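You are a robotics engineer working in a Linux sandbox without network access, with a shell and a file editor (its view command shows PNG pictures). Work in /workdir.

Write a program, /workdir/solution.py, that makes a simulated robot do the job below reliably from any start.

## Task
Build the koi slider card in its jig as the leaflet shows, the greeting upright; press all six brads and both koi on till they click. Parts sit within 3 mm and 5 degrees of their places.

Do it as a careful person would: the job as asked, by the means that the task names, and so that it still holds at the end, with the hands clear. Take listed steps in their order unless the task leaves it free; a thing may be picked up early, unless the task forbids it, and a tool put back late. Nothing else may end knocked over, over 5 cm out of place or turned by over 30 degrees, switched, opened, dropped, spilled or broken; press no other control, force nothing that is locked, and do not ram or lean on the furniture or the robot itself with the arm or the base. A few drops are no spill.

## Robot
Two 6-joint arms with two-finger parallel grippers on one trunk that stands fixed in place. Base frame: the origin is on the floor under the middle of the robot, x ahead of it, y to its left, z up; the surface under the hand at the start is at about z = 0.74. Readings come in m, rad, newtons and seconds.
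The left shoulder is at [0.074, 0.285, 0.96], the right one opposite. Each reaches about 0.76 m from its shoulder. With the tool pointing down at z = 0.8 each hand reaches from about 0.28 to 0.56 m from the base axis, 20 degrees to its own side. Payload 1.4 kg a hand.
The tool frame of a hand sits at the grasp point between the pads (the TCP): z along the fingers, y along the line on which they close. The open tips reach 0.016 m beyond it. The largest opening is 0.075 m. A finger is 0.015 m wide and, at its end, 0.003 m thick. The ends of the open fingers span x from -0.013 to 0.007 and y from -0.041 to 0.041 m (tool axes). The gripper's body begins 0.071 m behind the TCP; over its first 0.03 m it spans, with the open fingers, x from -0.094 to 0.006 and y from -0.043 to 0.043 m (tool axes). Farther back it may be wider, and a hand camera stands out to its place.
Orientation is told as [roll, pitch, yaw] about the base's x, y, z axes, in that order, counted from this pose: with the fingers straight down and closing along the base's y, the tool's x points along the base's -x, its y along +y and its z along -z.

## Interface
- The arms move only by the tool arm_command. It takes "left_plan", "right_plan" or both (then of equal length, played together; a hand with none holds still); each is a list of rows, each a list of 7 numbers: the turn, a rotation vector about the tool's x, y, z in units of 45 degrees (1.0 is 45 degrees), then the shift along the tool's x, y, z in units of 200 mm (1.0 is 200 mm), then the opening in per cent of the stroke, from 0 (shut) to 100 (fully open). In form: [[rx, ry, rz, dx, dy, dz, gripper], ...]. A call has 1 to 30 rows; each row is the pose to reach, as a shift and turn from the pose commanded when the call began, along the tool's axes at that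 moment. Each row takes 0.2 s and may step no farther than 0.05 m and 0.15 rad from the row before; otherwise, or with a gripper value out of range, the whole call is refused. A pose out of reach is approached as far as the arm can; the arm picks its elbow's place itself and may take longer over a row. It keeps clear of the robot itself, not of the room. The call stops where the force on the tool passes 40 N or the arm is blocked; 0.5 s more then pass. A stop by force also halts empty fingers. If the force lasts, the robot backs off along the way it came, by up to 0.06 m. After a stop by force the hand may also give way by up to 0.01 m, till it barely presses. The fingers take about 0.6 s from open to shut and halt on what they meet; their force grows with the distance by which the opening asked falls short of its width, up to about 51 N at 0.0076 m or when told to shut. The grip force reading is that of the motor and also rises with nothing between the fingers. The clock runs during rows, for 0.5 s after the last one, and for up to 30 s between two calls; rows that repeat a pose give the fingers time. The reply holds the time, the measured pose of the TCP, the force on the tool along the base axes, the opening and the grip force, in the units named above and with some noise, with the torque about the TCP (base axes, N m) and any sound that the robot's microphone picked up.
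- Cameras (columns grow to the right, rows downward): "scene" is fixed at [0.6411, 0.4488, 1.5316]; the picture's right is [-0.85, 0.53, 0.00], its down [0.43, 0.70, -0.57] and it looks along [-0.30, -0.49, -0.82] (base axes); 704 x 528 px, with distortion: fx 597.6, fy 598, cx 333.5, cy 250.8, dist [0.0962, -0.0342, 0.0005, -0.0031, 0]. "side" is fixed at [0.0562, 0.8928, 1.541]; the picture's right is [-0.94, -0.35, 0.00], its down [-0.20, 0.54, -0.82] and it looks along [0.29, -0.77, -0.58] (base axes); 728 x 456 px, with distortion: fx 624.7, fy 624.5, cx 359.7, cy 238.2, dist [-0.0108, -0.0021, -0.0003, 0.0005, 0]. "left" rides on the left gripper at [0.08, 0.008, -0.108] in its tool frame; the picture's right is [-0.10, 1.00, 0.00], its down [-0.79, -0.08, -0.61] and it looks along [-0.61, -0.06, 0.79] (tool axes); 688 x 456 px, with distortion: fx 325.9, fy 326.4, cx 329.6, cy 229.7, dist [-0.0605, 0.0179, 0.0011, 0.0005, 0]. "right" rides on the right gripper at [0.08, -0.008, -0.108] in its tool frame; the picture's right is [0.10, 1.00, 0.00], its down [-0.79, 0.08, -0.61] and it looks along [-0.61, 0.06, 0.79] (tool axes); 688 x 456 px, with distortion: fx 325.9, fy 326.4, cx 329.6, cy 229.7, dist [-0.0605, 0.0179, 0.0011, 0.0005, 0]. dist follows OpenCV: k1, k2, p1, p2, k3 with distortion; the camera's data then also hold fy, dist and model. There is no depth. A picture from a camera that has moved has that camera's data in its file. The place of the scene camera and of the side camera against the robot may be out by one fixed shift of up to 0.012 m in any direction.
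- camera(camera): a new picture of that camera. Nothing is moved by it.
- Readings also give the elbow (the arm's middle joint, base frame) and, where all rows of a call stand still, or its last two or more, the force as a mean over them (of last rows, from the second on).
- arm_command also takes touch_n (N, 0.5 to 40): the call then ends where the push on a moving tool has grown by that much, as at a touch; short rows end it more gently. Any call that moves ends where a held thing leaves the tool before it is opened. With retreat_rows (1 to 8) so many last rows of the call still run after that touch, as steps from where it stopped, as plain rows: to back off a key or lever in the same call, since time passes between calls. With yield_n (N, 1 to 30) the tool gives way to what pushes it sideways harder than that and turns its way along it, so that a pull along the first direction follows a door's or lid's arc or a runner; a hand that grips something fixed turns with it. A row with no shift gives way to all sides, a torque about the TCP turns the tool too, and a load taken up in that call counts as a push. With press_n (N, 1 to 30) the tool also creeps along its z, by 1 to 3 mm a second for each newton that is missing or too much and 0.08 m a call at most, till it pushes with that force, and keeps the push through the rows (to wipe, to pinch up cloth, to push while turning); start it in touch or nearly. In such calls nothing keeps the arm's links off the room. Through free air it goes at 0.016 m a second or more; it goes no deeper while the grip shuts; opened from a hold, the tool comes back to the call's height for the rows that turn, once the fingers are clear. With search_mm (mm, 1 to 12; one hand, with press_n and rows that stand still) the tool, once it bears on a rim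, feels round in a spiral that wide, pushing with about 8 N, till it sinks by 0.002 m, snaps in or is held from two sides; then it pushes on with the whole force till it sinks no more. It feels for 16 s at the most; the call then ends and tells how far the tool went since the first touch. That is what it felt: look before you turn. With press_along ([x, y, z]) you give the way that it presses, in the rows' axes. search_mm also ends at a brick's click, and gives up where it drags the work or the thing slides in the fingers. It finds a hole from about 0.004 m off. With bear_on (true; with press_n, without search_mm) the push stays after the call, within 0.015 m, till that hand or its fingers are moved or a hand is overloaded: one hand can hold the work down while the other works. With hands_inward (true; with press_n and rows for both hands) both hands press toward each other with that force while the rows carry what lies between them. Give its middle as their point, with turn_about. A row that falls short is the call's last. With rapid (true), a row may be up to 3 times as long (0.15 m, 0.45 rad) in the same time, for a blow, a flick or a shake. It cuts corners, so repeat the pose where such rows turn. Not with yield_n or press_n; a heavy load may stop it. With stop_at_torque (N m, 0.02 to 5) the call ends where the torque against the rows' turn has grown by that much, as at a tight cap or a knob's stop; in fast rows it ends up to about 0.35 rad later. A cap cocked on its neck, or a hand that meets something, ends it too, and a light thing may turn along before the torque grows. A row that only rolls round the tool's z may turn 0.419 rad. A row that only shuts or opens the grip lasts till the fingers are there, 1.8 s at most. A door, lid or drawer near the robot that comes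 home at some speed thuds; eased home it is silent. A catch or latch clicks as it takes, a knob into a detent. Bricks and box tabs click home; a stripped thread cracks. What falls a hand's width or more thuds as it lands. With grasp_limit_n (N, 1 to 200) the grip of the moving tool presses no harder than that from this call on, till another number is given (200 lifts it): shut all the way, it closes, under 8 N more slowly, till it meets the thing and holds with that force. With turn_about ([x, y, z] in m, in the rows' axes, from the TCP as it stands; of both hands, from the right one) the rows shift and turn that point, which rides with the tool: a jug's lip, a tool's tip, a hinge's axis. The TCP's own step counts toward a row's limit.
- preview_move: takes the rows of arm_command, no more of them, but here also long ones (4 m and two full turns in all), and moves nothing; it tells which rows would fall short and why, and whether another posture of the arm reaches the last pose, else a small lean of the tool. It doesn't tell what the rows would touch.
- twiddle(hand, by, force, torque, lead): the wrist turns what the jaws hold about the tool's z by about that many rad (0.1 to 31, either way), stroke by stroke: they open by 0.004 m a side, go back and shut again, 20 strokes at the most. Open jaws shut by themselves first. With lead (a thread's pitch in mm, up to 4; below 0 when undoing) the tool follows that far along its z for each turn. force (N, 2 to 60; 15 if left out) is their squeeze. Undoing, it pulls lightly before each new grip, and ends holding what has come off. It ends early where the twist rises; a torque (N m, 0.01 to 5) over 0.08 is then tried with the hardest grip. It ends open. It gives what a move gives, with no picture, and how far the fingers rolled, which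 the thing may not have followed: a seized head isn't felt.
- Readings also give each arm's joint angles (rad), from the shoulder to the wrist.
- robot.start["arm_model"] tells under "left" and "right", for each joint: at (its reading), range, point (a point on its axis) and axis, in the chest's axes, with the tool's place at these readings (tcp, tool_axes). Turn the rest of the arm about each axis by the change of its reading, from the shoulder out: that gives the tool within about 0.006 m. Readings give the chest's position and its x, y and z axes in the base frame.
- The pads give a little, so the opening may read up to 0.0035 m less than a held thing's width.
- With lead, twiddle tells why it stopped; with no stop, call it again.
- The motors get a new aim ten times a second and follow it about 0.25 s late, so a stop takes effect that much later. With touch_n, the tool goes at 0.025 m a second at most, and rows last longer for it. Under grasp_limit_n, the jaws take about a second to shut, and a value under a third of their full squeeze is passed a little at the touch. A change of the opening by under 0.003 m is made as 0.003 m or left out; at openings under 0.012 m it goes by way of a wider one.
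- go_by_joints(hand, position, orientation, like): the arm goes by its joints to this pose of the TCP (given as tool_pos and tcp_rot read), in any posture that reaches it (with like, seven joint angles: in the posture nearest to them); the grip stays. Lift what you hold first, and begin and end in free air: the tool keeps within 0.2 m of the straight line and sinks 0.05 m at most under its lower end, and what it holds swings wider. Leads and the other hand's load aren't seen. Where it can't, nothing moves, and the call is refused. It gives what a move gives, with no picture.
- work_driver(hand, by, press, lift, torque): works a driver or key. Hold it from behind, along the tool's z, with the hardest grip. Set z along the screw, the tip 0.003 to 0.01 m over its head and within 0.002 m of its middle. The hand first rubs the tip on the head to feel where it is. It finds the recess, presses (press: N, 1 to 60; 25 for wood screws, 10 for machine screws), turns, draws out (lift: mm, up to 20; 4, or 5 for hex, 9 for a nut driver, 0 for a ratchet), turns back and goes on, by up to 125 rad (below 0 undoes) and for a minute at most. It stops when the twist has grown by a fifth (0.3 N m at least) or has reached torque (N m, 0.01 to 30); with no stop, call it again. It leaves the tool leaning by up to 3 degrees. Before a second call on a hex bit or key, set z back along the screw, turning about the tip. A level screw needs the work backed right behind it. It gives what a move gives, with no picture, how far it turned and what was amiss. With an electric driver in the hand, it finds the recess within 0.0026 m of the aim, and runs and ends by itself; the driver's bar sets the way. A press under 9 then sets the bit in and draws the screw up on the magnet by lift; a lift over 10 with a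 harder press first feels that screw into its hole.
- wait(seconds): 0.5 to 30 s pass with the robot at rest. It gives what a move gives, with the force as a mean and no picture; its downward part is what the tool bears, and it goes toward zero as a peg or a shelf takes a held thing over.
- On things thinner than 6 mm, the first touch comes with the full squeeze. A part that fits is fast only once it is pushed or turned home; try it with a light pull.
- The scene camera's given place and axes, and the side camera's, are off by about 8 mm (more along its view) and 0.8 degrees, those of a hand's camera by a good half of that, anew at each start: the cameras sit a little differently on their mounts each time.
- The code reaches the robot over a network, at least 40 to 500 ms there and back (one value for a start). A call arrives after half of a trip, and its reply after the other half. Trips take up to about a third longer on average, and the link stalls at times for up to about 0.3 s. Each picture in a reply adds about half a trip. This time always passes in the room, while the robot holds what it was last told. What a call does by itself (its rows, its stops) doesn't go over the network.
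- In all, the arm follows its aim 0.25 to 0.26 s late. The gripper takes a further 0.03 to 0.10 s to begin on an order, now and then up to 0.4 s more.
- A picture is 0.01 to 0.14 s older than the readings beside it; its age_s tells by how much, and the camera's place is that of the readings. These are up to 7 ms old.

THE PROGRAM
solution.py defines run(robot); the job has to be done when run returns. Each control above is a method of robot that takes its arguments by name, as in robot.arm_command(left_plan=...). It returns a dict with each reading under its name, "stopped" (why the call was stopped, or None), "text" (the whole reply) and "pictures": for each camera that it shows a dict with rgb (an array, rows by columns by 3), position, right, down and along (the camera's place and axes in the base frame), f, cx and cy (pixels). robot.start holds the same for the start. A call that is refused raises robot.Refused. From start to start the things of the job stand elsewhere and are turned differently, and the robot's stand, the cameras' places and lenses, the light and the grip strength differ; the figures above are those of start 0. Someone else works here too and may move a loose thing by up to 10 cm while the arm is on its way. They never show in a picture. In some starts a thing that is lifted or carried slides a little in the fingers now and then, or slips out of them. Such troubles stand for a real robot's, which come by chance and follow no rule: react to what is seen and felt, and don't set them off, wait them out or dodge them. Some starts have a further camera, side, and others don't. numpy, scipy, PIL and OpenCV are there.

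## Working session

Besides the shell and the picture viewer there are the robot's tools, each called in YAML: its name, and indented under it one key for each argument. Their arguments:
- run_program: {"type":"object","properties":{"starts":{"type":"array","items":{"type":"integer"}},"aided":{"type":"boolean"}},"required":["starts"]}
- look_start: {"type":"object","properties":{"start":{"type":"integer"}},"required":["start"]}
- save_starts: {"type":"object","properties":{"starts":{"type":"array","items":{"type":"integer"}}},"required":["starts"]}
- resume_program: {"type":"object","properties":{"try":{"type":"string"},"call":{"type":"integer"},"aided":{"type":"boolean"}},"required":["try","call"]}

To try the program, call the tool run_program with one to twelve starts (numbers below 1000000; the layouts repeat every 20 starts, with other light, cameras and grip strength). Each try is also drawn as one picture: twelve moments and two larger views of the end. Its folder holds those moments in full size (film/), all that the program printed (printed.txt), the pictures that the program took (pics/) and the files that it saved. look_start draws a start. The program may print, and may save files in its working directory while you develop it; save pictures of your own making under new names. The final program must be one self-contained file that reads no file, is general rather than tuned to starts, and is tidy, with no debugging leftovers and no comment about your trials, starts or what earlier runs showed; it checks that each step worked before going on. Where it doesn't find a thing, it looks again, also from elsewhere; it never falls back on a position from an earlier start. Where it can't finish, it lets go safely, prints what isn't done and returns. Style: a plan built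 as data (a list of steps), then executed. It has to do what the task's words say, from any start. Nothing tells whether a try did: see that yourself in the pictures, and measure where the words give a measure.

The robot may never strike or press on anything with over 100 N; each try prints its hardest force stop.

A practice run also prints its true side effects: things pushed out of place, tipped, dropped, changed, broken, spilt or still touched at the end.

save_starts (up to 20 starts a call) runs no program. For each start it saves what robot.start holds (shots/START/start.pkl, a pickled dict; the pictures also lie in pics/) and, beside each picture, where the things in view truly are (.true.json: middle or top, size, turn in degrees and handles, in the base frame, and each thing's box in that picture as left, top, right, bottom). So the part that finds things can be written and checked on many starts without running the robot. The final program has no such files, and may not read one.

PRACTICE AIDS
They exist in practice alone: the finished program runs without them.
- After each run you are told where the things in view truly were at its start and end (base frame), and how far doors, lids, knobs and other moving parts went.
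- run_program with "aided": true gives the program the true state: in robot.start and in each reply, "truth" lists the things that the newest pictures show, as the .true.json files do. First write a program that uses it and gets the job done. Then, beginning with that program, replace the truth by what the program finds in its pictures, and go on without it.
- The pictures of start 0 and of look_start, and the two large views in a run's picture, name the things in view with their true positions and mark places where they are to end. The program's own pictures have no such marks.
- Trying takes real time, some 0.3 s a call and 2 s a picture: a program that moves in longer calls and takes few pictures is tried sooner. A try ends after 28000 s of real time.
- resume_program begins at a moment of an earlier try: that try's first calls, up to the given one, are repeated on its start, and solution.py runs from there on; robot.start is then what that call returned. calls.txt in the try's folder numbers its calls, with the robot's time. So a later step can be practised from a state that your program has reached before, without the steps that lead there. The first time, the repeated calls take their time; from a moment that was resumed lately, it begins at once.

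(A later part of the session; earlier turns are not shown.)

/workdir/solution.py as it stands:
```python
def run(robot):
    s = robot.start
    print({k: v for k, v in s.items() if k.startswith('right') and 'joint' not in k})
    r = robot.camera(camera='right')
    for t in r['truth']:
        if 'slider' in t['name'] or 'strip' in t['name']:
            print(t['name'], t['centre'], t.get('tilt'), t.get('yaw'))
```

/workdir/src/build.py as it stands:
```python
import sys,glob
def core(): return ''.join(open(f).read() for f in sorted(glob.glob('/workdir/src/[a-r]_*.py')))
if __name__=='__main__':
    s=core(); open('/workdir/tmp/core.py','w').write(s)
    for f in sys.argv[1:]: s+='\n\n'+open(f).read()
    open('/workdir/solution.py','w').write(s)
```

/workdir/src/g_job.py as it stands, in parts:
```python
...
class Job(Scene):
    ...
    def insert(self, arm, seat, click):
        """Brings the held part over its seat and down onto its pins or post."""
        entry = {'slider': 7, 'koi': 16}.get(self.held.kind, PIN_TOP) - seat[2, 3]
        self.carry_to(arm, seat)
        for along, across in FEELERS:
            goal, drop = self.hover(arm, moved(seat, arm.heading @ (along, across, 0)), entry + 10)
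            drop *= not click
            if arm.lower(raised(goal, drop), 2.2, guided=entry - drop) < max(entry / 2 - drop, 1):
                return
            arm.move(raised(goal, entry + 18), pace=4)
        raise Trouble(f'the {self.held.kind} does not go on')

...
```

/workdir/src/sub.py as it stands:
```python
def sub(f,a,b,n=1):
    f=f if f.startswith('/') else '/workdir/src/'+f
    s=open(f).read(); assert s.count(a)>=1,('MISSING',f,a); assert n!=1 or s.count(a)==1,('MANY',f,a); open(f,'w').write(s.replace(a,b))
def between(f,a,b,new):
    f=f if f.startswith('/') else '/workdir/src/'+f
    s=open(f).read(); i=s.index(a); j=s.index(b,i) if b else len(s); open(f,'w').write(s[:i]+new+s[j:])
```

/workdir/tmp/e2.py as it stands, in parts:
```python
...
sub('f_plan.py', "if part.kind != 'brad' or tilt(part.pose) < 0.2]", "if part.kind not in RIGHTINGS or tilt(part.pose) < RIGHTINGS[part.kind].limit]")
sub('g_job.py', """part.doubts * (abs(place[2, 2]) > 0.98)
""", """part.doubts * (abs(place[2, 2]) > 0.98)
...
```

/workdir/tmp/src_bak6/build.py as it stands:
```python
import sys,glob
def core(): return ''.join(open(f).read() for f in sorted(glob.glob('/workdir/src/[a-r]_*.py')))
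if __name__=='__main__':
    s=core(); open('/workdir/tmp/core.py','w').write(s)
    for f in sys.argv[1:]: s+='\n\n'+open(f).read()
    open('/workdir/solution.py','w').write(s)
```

resume_program:
  try: "049_start285"
  call: 189
  aided: true

```text
start 285: the program ran to its end; ended at 311 s after 1 calls; force stops 0; side effects: sc slider1 is still touched; picture: runs/058_start285/film.png
truly, at the start (base frame, m): black spacer strip middle [0.559, -0.25, 0.761], turned -90.0 degrees; black spacer strip middle [0.511, -0.25, 0.761], turned -90.0 degrees; black spacer strip middle [0.463, -0.25, 0.761], turned -90.0 degrees; mint green inked band middle [0.472, 0.24, 0.76], turned -90.0 degrees; teal inked band middle [0.397, 0.24, 0.76], turned -90.0 degrees; blue inked band middle [0.547, 0.24, 0.76], turned -90.0 degrees; greeting banner middle [0.327, 0.24, 0.76], turned -90.0 degrees; lily pad middle [0.327, -0.195, 0.76], turned -90.0 degrees; white slider middle [0.434, 0.119, 0.755], turned 15.0 degrees; lily pad middle [0.327, -0.295, 0.76], turned -90.0 degrees; white slider middle [0.387, -0.009, 0.755], turned 152.0 degrees; orange koi middle [0.397, -0.192, 0.761], turned -90.0 degrees; orange koi middle [0.397, -0.292, 0.761], turned -90.0 degrees; gold brad middle [0.351, 0.081, 0.754], turned 116.0 degrees; gold brad middle [0.521, 0.12, 0.754], turned 100.0 degrees; gold brad middle [0.386, -0.107, 0.754], turned 65.0 degrees
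truly, at the end (base frame, m): black spacer strip middle [0.443, -0.004, 0.754], turned -90.0 degrees; black spacer strip middle [0.53, -0.005, 0.754], turned -90.0 degrees; black spacer strip middle [0.486, -0.004, 0.754], turned -90.0 degrees; mint green inked band middle [0.472, 0.24, 0.76], turned -90.0 degrees; teal inked band middle [0.397, 0.24, 0.76], turned -90.0 degrees; blue inked band middle [0.547, 0.24, 0.76], turned -90.0 degrees; greeting banner middle [0.327, 0.24, 0.76], turned -90.0 degrees; lily pad middle [0.327, -0.195, 0.76], turned -90.0 degrees; white slider middle [0.434, 0.119, 0.755], turned 15.0 degrees; lily pad middle [0.327, -0.295, 0.76], turned -90.0 degrees; white slider middle [0.512, -0.003, 0.762], turned -178.0 degrees; orange koi middle [0.397, -0.192, 0.761], turned -90.0 degrees; orange koi middle [0.397, -0.292, 0.761], turned -90.0 degrees; gold brad middle [0.351, 0.081, 0.754], turned 116.0 degrees; gold brad middle [0.521, 0.12, 0.754], turned 100.0 degrees; gold brad middle [0.386, -0.107, 0.754], turned 65.0 degrees
{'right_tool_pos': [0.5101, -0.0091, 0.7752], 'right_tcp_rot': [-0.007, 0.361, 2.554], 'right_force': [-1.5, -0.8, 2.8], 'right_mean force': [-1.58, -1.4, 2.82], 'right_moment': [0.03, 0.01, -0.01], 'right_width': 0.0085, 'right_grasp_force': 41.7, 'right_elbow': [0.2482, -0.123, 1.0729]}
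black spacer strip [0.443, -0.004, 0.754] 0 -90.0
black spacer strip [0.53, -0.005, 0.754] 0 -90.0
black spacer strip [0.486, -0.004, 0.754] 0 -90.0
white slider [0.434, 0.119, 0.755] 0 15.0
white slider [0.512, -0.003, 0.762] 3 -178.0
```

```bash
cd /workdir; show(){ awk -v a=$2 -v b=$3 '$1>=a && $1<=b' runs/055_start$1/log.txt | grep -v " cam " | cut -c1-180; echo; }; show 284 189 246; show 291 150 166; show 291 240 278
```

```text
192   fit slider seen 54 sup 0.91 [21.6 -0.1 2.8 0 0 0] moved [0.2 -0.5 0 0 0 0] TRUE-est [-0.6 0.1 0.2] y-120 t0
195   lower left -4.7 calls 3 miss [1.2 -0.6 4.7 -1.8 -3.4 4.9] lag -1.4 Fz 0.1
196   fit slider seen 45 sup 0.91 [21.8 -0.2 2.9 0 0 0] moved [0.2 -0.1 0 0 0 0] TRUE-est [-0.8 0.2 0.1] y-120 t0
203   lower left 3.4 calls 7 miss [-1 0.5 -3.4 -0.9 15.6 -2.1] lag 15.5 Fz 5.5
203 PRINT something is in the way beside the slider
204   grip 32.2 width 32.5 force 0.1
206   grip 75 width 74.9 force 0.1
209   fit slider seen 50 sup 0.72 [21.4 -0.3 2.7 0 0 0] moved [-0.4 -0.1 -0.2 0 0 0] TRUE-est [0.6 0.3 0.3] y-120 t0
212   lower left -1.9 calls 3 miss [0 -0.1 1.9 1.9 3 0.6] lag 1.9 Fz 0.2
213   fit slider seen 53 sup 0.64 [21.4 0.1 2.5 0 0 0] moved [0 0.4 -0.2 0 0 0] TRUE-est [0.6 -0.1 0.5] y-120 t0
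218   lower left -1.8 calls 5 miss [0.1 -0.5 1.8 0.2 -2.9 -6] lag 1.5 Fz -0.1
219   grip 0 width 8.6 force 34.7
220   fit slider seen 30 sup 0.63 [21.2 -0.3 3.8 0 0 0] moved [0.3 0.1 0.3 0 0 0] TRUE-est [-0.2 -0.7 -0.8] y-120 t0
224   fit slider seen 38 sup 0.84 [21.1 1.8 38.8 0.3 0.2 14.8] moved [-0.4 -0.2 -0.6 0 0 0] TRUE-est [-0.1 0.2 0.2] y-105 t1
231   lower left -0.1 calls 7 miss [-1.1 0.5 0.1 2.1 1.8 -3.1] lag 2.9 Fz 0.9
232   fit slider seen 54 sup 0.85 [21.9 -0.6 17.2 -0.2 -0.1 15.2] moved [0.1 0.1 0 0 0 0] TRUE-est [-0.9 -0.5 -0.2] y-105 t0
239   lower left -0.4 calls 7 miss [-0.2 0.1 0.4 -0.7 -0.8 1] lag 3.3 Fz 0.5
240   grip 14.6 width 14.6 force 0.1
242   grip 75 width 74.9 force 0.1
243   fit slider seen 53 sup 0.72 [21 -0.3 2.7 0 0 0] moved [-1 -0.3 -0.3 0 0 0] TRUE-est [-1 0.3 0.3] y-105 t0
243 RESULT off -1.5 left -0.4 lag 3.3 ok True sup 0.72 est [-1 -0.3 -0.3] true [-2 0 0] tilt 0 tool .6 -0.2 -29.4 -30]
246   fit slider seen 52 sup 0.40 [21.5 -0.5 2.7 0 0 0] moved [0.5 -0.1 0 0 0 0] TRUE-est [-1.5 0.5 0.3] y-105 t0
246   update missing ['slider']
246 PRINT the slider is not where it was

151   grip 75 width 74.8 force 0.1
152   fit strip seen 90 sup 0.83 [-43.2 0.2 3 0 0 -0.2] moved [0.8 0.2 0 0 0 -3] TRUE-est [0.2 0.8 0.5] y-90 t0
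155   fit slider seen 87 sup 1.00 [-117.4 39.8 0 0 0 0] moved [-0.3 -0.2 0 0 0 0] TRUE-est [0.4 0.2 0] y-90 t0
159   lower left 0.2 calls 4 miss [0.1 1 -0.2 3.4 0.7 1.7] lag 2.3 Fz 1.6
160   fit slider seen 83 sup 1.00 [-117.2 39.5 0 0 0 0] moved [0.2 -0.2 0 0 0 0] TRUE-est [0.2 0.5 0] y-90 t0
165   lower left 5.4 calls 5 miss [0 -0.6 -5.4 3.6 0.5 -1.1] lag 11.4 Fz 5.6
165 PRINT something is in the way beside the slider
166   grip 30.7 width 30.5 force 0.1

240   fit slider seen 59 sup 0.92 [24.2 1.4 3.1 0 0 0] moved [2.2 1.4 0.1 0 0 0] TRUE-est [-0.2 -0.4 1.9] y-120 t10
240 RESULT off 1.8 left 3.6 lag 12.7 ok False sup 0.92 est [2.2 1.4 0.1] true [2 1 2] tilt 10 tool 7 -0.4 39.7 -90.2]
242   update missing ['slider']
244   update missing []
246   update missing []
248   fit slider seen 74 sup 0.96 [24.4 0.8 7 0 0 0] moved [0 0.3 0 0 0 0] TRUE-est [-0.4 0.2 -2] y-120 t10
250   lower left -1.0 calls 2 miss [-0.1 0.7 1 -2.3 -0.3 1.7] lag -0.5 Fz 0.3
251   fit slider seen 74 sup 0.93 [24.3 1 6.9 0 0 0] moved [0 0.1 0 0 0 0] TRUE-est [-0.3 0 -1.9] y-120 t10
256   lower left -0.8 calls 5 miss [1 0.2 0.8 -1.3 -3 -0.1] lag 2.1 Fz 0.6
257   grip 0 width 0.3 force 0.1
257 PRINT the grip on the slider failed
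258   grip 6.3 width 6.5 force 0.1
260   grip 75 width 75.1 force 0.0
262   fit slider seen 72 sup 0.96 [24.9 4 6.9 0 0 0] moved [0.6 3.1 0 0 0 0] TRUE-est [0.1 0 -1.9] y-118 t10
265   lower left -1.1 calls 3 miss [-0.7 0.3 1.1 -0.4 2.6 -1.6] lag 1.9 Fz 0.9
266   fit slider seen 73 sup 0.93 [24.9 4.6 6.9 0 0 0] moved [0 0.6 0 0 0 0] TRUE-est [0.1 -0.6 -1.9] y-118 t10
270   lower left -0.1 calls 4 miss [-0.4 -0.2 0.1 -2.4 -3.2 6.8] lag 2.5 Fz 0.8
271   grip 0 width 0.0 force 45.8
271 PRINT the grip on the slider failed
272   grip 6.0 width 5.9 force 0.1
274   grip 75 width 75.1 force 0.3
277   fit slider seen 88 sup 0.06 [23.9 4.4 6.6 0 0 0] moved [-1 -0.2 -0.3 0 0 0] TRUE-est [-1.9 17.6 -3.6] y-95 t0
277   update missing []
277 PRINT the slider is not where it was
278   grip 75 width 75.1 force 0.0
```

```bash
cd /workdir/src; cat > ../tmp/e3.py <<'EOF'
from sub import *
sub('g_job.py', "{'slider': 7, 'koi': 16}", "{'slider': 6, 'koi': 16}")
EOF
PYTHONPATH=. python3 ../tmp/e3.py; python3 build.py; cp ../solution.py ../tmp/sol_059.py; cat d_arm.py; cd ..; for k in "in the way" "not where" "does not" "failed" "stopped" "on its head" "slipped"; do echo "$k: $(cat runs/04[6-8]*/log.txt runs/050*/log.txt runs/049*/printed.txt runs/054*/printed.txt | grep -v 'lay slider in the near lane' | grep -c "$k")"; done
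```

```text
# ---------------------------------------------------------------- arms

DOWN = np.diag([-1.0, 1.0, -1.0, 1.0])


class Trouble(Exception):
    """A step did not go as planned."""


def tool_pose(place, yaw=0.0, lean=0.0, roll=0.0):
    """Fingers down; lean turns about their closing line (camera down if above 0), roll across it."""
    return frame(place, (0, 0, yaw)) @ frame(vector=(roll, 0, 0)) @ frame(vector=(0, -lean, 0)) @ DOWN


class Arm:
    """One arm: learns from its camera where its tool truly is, and moves the tool there."""
    # How far the arm may differ from its model: joint zeros, sag under load, stand, tool mount.
    FAULTS = np.r_[[0.03] * 6, [0.01] * 6, 25, 25, 8, 0.03, 0.03, 0.05, [2] * 3, [0.01] * 3]
    SCATTER = spread([0.4] * 3, [0.0018] * 3)
    LINK_WEIGHTS = np.array([0, 12, 10, 4.5, 4, 7]) / 1000
    STIFFNESS = np.array([80, 80, 80, 10, 10, 10]) * 1000
    STRAIGHTEST = 0.60           # an elbow that is stretched further may flip over
    EASY_BEND = 0.9              # one that is bent less than this may fall short of its aim

    def __init__(self, robot, side, arms):
        self.robot, self.side, self.sign, self.reply = robot, side, 1 if side == 'left' else -1, robot.start
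        self.arms, model = arms, robot.start['arm_model'][side]
        chest = frame(np.array(robot.start['chest position']) * 1000,
                      Rotation.from_matrix(np.array(robot.start['chest axes']).T).as_rotvec())
        self.joints = [i for i, (low, high) in enumerate(model['range']) if high > low]
        self.zero, self.limits, axes, points = (
            np.array(model[key])[self.joints] for key in ('at', 'range', 'axis', 'point'))
        self.limits = self.limits + (0.03, -0.03)
        self.limits[2, 0] = self.STRAIGHTEST
        self.axes = axes / norm(axes, axis=1)[:, None] @ chest[:3, :3].T
        self.points = put(chest, points * 1000)
        self.tool_at_zero = chest @ frame(np.array(model['tcp']) * 1000,
                                          Rotation.from_matrix(np.array(model['tool_axes']).T).as_rotvec())
        self.stand, self.local = frame((0, 0, -TABLE_HEIGHT - BOARD_THICK)), np.eye(4)
        self.faults, self.fault_doubt, self.records = np.zeros(24), np.eye(24), []
        self.nominal_eye = inv(self.reading) @ View(robot.start['pictures'][side]).pose
        self.eye, self.eyes = self.nominal_eye, []
        self.command, self.adrift, self.opening = self.reading, False, self.width
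        self.clicked, self.failures = False, []

    # Readings

    @property
    def reading(self):
        return frame(np.array(self.reply[self.side + '_tool_pos']) * 1000,
                     Rotation.from_euler('xyz', self.reply[self.side + '_tcp_rot']).as_rotvec()) @ DOWN

    @property
    def width(self):
        return self.reply[self.side + '_width'] * 1000

    @property
    def push(self):
        return self.reply[self.side + '_force'][2]

    @property
    def angles(self):
        rough = np.array(self.reply[self.side + '_joint angles'])[self.joints]
        return self.solve(self.reading[None], rough, self.nominal, margin=-1)[0][0]

    @property
    def tool(self):
        return self.true(self.angles[None])[0][0]

    @property
    def base(self):
        stand = (self.faults * self.FAULTS)[12:18]
        return frame(stand[:3], stand[3:]) @ self.stand

    @property
    def shoulder(self):
        return put(self.base, (*self.points[0, :2], self.points[1, 2]))

    @property
    def heading(self):
        """The turn about the vertical that takes the board's y to the line on which the fingers close."""
        x, y = self.tool[:2, 1]
        return turn((0, 0, np.arctan2(-x, y)))

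    def across(self, doubt):
        axes = np.kron(np.eye(2), self.heading)
        return axes @ doubt @ axes.T

    def ledge(self):
        left, right = (arm.base for arm in self.arms)
        return Thing('ledge', LEDGE, moved(left, gap(left, right) / 2))

    def parking(self, sign):
        """Where the left (1) or the right (-1) hand waits: over its end of the board, but beside the shoulder."""
        aside = sign * put(inv(self.stand), (0, 380 * sign, 0))[1]
        return self.stand @ tool_pose((230, np.clip(aside, 300, 440) * sign, TABLE_HEIGHT + 250))

    def hand(self):
        return Thing('hand', fingers(self.width) + BODY, self.tool)

    # Kinematics, each for a batch of postures

    def nominal(self, angles):
        """The tool's pose and the joints' axes and points, as the robot reckons them."""
        pose, axes, points = np.eye(4), [], []
        for axis, point, angle in zip(self.axes, self.points, (angles - self.zero).T):
            link = np.tile(np.eye(4), (len(angles), 1, 1))
            link[:, :3, :3] = turn(angle[:, None] * axis)
            link[:, :3, 3] = point - link[:, :3, :3] @ point
            pose = pose @ link
            axes.append(pose[:, :3, :3] @ axis)
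            points.append(pose[:, :3, :3] @ point + pose[:, :3, 3])
        return pose @ self.tool_at_zero, np.stack(axes, 1), np.stack(points, 1)

    def modelled(self, angles, faults):
        """The same in the board's frame, for an arm with these faults."""
        zeros, sag, stand, mount = (faults * self.FAULTS).reshape(4, 6)
        tool, axes, points = self.nominal(angles)
        middles = (points + np.concatenate([points[:, 1:], tool[:, None, :3, 3]], 1)) / 2
        levers = np.cross(middles[:, None] - points[:, :, None], (0, 0, -1))
        loads = np.einsum('njkc,njc,jk->nj', levers, axes, np.triu(np.ones((6, 6))) * self.LINK_WEIGHTS)
        tool, axes, points = self.nominal(angles + zeros + sag * loads)
        stand = frame(stand[:3], stand[3:]) @ self.stand
        return stand @ tool @ frame(mount[:3], mount[3:]), axes @ stand[:3, :3].T, put(stand, points)

    def true(self, angles):
        tool, axes, points = self.modelled(angles, self.faults)
        return self.local @ tool, axes, points

    def solve(self, goals, start, model, margin=0.0):
        """The joint angles for these tool poses, and which of the poses they reach."""
        angles, scale = np.broadcast_to(start, (len(goals), 6)), np.array([1, 1, 1, 200, 200, 200])
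        low, high = self.limits[:, 0] + margin, self.limits[:, 1] - margin
        for _ in range(25):
            tool, axes, points = model(angles)
            error = gap(tool, goals) * scale
            slope = np.concatenate([np.cross(axes, tool[:, None, :3, 3] - points), axes], 2) * scale
            for _ in range(2):
                damped = slope @ slope.transpose(0, 2, 1) + 10 * np.eye(6)
                step = np.linalg.solve(damped, slope @ error[..., None])[..., 0]
                slope[(angles <= low) & (step < 0) | (angles >= high) & (step > 0)] = 0
            before, angles = angles, np.clip(
                angles + step / np.maximum(1, np.abs(step).max(1, keepdims=True) / 0.3), low, high)
            if np.abs(angles - before).max() < 1e-5:
                break
        return angles, norm(error, axis=1) < 0.1

    def leeway(self, tools):
        """How far the gripper's body and fingertips stay ahead of what the robot keeps clear round its trunk."""
        ahead = (inv(self.base) @ tools)[:, 0]
        return np.minimum(ahead @ (-32, 0, -136, 1) - 15 * abs(ahead[:, 1]) - 235,
                          ahead @ (12, 0, 15, 1) - 45 * abs(ahead[:, 1]) - 155)

    def may_reach(self, tools):
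        """A quick test that rules out tool poses: too tilted, too far, or too near the robot or its other hand."""
        other = self.parking(-self.sign)[:2, 3]
        usable = ((tools[:, 2, 2] < -0.5) & (self.leeway(tools) > -35)
                  & (norm(tools[:, :3] @ (-44, 0, -240, 1) - self.shoulder, axis=1) < 550)
                  & (norm(tools[:, :2] @ (0, 0, -130, 1) - other, axis=1) > 230))
        usable[usable] = self.overlap(tools[usable]) == 0
        return usable

    def overlap(self, tools):
        """How far the hand would have to move away from the robot to keep a safe distance from the ledge."""
        local = inv(self.ledge().pose) @ tools
        x, z = (local[..., i, :3] @ OPEN_HAND.T + local[..., i, 3:] for i in (0, 2))
        return ((LEDGE_FRONT + 8 - x) * ((LEDGE_Z[0] - 3 < z) & (z < LEDGE_Z[1] + 3))).max(-1).clip(0)

    def off_ledge(self, tools, least=0.0):
        tools = np.array(tools)
        tools[..., :3, 3] += np.maximum(self.overlap(tools), least)[..., None] * self.stand[:3, 0]
        return tools

    def postures(self, goals, margin=0.06):
        """Elbow-up joint angles for true tool poses, and which of the poses are in reach."""
        goals = np.asarray(goals)
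        local = inv(self.stand) @ goals
        away = local[:, :3, 3] - self.points[0]
        bearing = np.arctan2(away[:, 1], away[:, 0])
        roll = (bearing - np.arctan2(local[:, 0, 1] * -1, local[:, 1, 1]) + np.pi) % (2 * np.pi) - np.pi
        start = np.tile([0, 0.7, 1.3, 0.9, np.pi / 2, 0], (len(goals), 1))
        start[:, [0, 5]] = np.c_[bearing, np.clip(roll, -2, 2)] * np.sign(self.axes[0, 2])
        return self.solve(goals, start, self.true, margin)

    # Learning from pictures

    def camera_slopes(self, angles):
        cameras = self.modelled(angles, self.faults)[0] @ self.eye
        slopes = [gap(cameras, self.modelled(angles, self.faults + nudge)[0] @ self.eye) / 1e-3
                  for nudge in np.eye(24) * 1e-3]
        return cameras, np.stack(slopes, 2)

    def camera_doubt(self):
        slope = self.camera_slopes(self.angles[None])[1][0]
        return slope @ self.fault_doubt @ slope.T + self.SCATTER

    def learn(self, fit):
        """Refits the arm's faults to all camera poses found so far, the given one included."""
        weight = fit.information @ inv(np.eye(6) + self.SCATTER @ fit.information)
        self.records.append((self.angles, fit.pose, weight))
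        angles, found, weights = map(np.array, zip(*self.records))
        for _ in range(3 if len(self.records) < 8 else 1):
            cameras, slopes = self.camera_slopes(angles)
            errors = gap(cameras, found)
            misfit = np.einsum('ni,nij,nj->n', errors, weights, errors)
            trust = np.where(np.arange(len(errors)) < len(errors) - 1, 1 / (1 + misfit / 30), 1)
            weighted = slopes.transpose(0, 2, 1) @ weights * trust[:, None, None]
            self.fault_doubt = inv((weighted @ slopes).sum(0) + np.eye(24))
            self.faults = self.faults + self.fault_doubt @ (np.einsum('nij,nj->i', weighted, errors) - self.faults)
        self.local = fit.pose @ inv(self.modelled(angles[-1:], self.faults)[0][0] @ self.eye)

    def picture(self):
        view = View(self.robot.camera(camera=self.side)['pictures'][self.side])
        view.pose = self.tool @ self.eye
        return view

    def sight_fingers(self, view):
        """Refines the camera's place on the hand from the outline of the open fingers."""
        hand, nominal = self.hand(), self.tool @ self.nominal_eye
        tips = Thing('tips', hand.solids[:10], hand.pose)
        hand.solids = hand.solids[10:]
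        fit = view.fit([tips, hand], [tips], view, spread([4.5] * 3, [0.005] * 3), (25, 15, 8, 4, 3), nominal)
        if fit.seen > 80 and fit.support > 0.6:
            self.eyes.append(gap(self.nominal_eye, inv(hand.pose) @ fit.pose))
            self.eye = moved(self.nominal_eye, np.median(self.eyes, 0))
        view.pose = hand.pose @ self.eye

    # Moving

    def play(self, poses, **options):
        """Sends nominal tool poses as rows; a call that is cut short is trouble."""
        for first in range(0, len(poses), 30):
            steps = gap(np.eye(4), inv(self.command) @ np.array(poses[first:first + 30]))
            rows = [[*(step[3:] / (np.pi / 4)), *(step[:3] / 200), 100 * min(self.opening / STROKE, 1)]
                    for step in steps]
            try:
                self.reply = self.robot.arm_command(**{self.side + '_plan': np.array(rows).tolist()}, **options)
            except self.robot.Refused as refusal:
                raise Trouble(f'a move was refused ({refusal})') from None
            self.clicked |= any(sound in str(self.reply.get('heard')) for sound in ('snap', 'click'))
            self.command = poses[first:first + 30][-1]
            if self.reply['stopped'] or 'out of reach' in self.reply['text']:
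                self.command, self.adrift = self.reading, True
                raise Trouble(f"the {self.side} arm was stopped ({self.reply['stopped'] or 'out of reach'})")

    def glide(self, end, pace, still=1):
        """Shifts the command straight to a nominal pose, by pace mm a row."""
        step = gap(self.command, end)
        count = int(max(norm(step[:3]) / pace, norm(step[3:]) / 0.12)) + 1
        self.play([moved(self.command, step * (i + 1) / count) for i in range(count)] + [end] * still)

    def aim(self, goal):
        """The nominal pose at which the tool is truly at the goal."""
        angles, reached = self.solve(self.off_ledge([goal]), self.angles, self.true)
        if not reached.all():
            raise Trouble(f"out of the {self.side} arm's reach")
        return self.nominal(angles)[0][0]

    def move(self, goal, pace=15):
        self.glide(self.aim(goal), pace)

    def travel(self, goal):
        """Takes the tool to a true pose by way of the joints; its height and tilt change evenly."""
        self.local = np.eye(4)
        (last,), reached = self.postures([goal], 0)
        if not reached.all():
            raise Trouble(f"out of the {self.side} arm's reach")
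        share = np.linspace(0, 1, 41)
        angles = self.angles + share[:, None] * (last - self.angles)
        poses = self.true(angles)[0]
        poses[:, 2, 3] = np.interp(share, (0, 1), poses[[0, -1], 2, 3])
        up = poses[0, 2, :3] + share[:, None] * (poses[-1, 2, :3] - poses[0, 2, :3])
        up = np.einsum('nij,nj->ni', poses[:, :3, :3], up / norm(up, axis=1)[:, None])
        poses[:, :3, :3] = turn(np.cross(up, (0, 0, 1))) @ poses[:, :3, :3]
        leeway = self.leeway(poses)
        wanted = np.minimum(np.minimum(leeway[0] + 200 * share, leeway[-1] + 200 * (1 - share)), 10)
        poses = self.off_ledge(poses, wanted - leeway)
        bend = np.minimum(np.minimum(angles[0, 2] + 2 * share, last[2] + 2 * (1 - share)), 0.8)
        angles = self.solve(poses, angles, self.true, np.outer(bend - self.STRAIGHTEST, np.eye(6)[2]))[0]
        poses = self.nominal(angles)[0]
        steps = gap(poses[:-1], poses[1:])
        rows = np.r_[0, np.cumsum(np.max([norm(steps[:, :3], axis=1) / 40, norm(steps[:, 3:], axis=1) / 0.135,
                                          np.abs(np.diff(angles[:, :3], axis=0)).max(1) / 0.12 + 1e-6], 0))]
        speeds = np.minimum(np.arange(rows[-1] + 2, 0, -1) / 3, 1)
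        share, known = np.interp(np.cumsum(speeds) / speeds.sum() * rows[-1], rows, share), share
        offset = gap(poses[0], self.command)
        poses = self.nominal(np.array([np.interp(share, known, joint) for joint in angles.T]).T)[0]
        poses = [moved(pose, (1 - part) * offset) for pose, part in zip(poses, share)]
        self.play(poses + poses[-1:] * 2)

    def lower(self, goal, step, guided=0.0):
        """Creeps down to a true pose and gives the height that is left where it bears on something.

        It never turns back, so the joints' friction stays the same. It steers out the lag
        except over the last guided mm, where pins lead the way.
        """
        free, before = 0.0, np.inf
        while True:
            miss, lag = gap(self.tool, goal), gap(self.command, self.reading)[2]
            height = -miss[2]
            if before - height > 1.5:
                free = max(min(lag, 12), 0)
            if height < 0.7 or lag > max(12, free + 7) or lag > max(6, free + 2) and self.push > 4.5:
                return height
            miss *= (0.7, 0.7, 0, 0.5, 0.5, 0.7) if height > guided else np.zeros(6)
            miss[2], before = -np.clip(height, 1.2, step), height
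            self.glide(moved(self.command, gap(self.reading, self.aim(moved(self.tool, miss)))), 4.5, still=2)

    def sweep(self, goal):
        """Slides the tool straight to a true pose in short steps, steering out the lag."""
        start = self.tool
        way = gap(start, goal)
        for share in np.linspace(0, 1, int(norm(way[:3]) / 6) + 2)[1:]:
            self.glide(moved(self.command, 0.7 * gap(self.reading, self.aim(moved(start, share * way)))), 3)

    def press(self, point, force):
        """Bears straight down at a point and eases off: each joint aims as far ahead as its share of the force asks."""
        angles = self.angles
        _, axes, points = self.true(angles[None])
        torques = -force * np.cross(axes[0], point - points[0])[:, 2]
        shares = np.interp(np.arange(25), (-1, 12, 15, 23), (0.1, 1, 1, 0.1))
        self.play(list(self.nominal(angles + np.outer(shares, torques / self.STIFFNESS))[0]))

    def relax(self):
        self.glide(self.reading, 8)

    def grip(self, opening, **options):
        self.opening = opening
        self.play([self.command], **options)

in the way: 0
not where: 38
does not: 17
failed: 6
stopped: 37
on its head: 0
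slipped: 1
```

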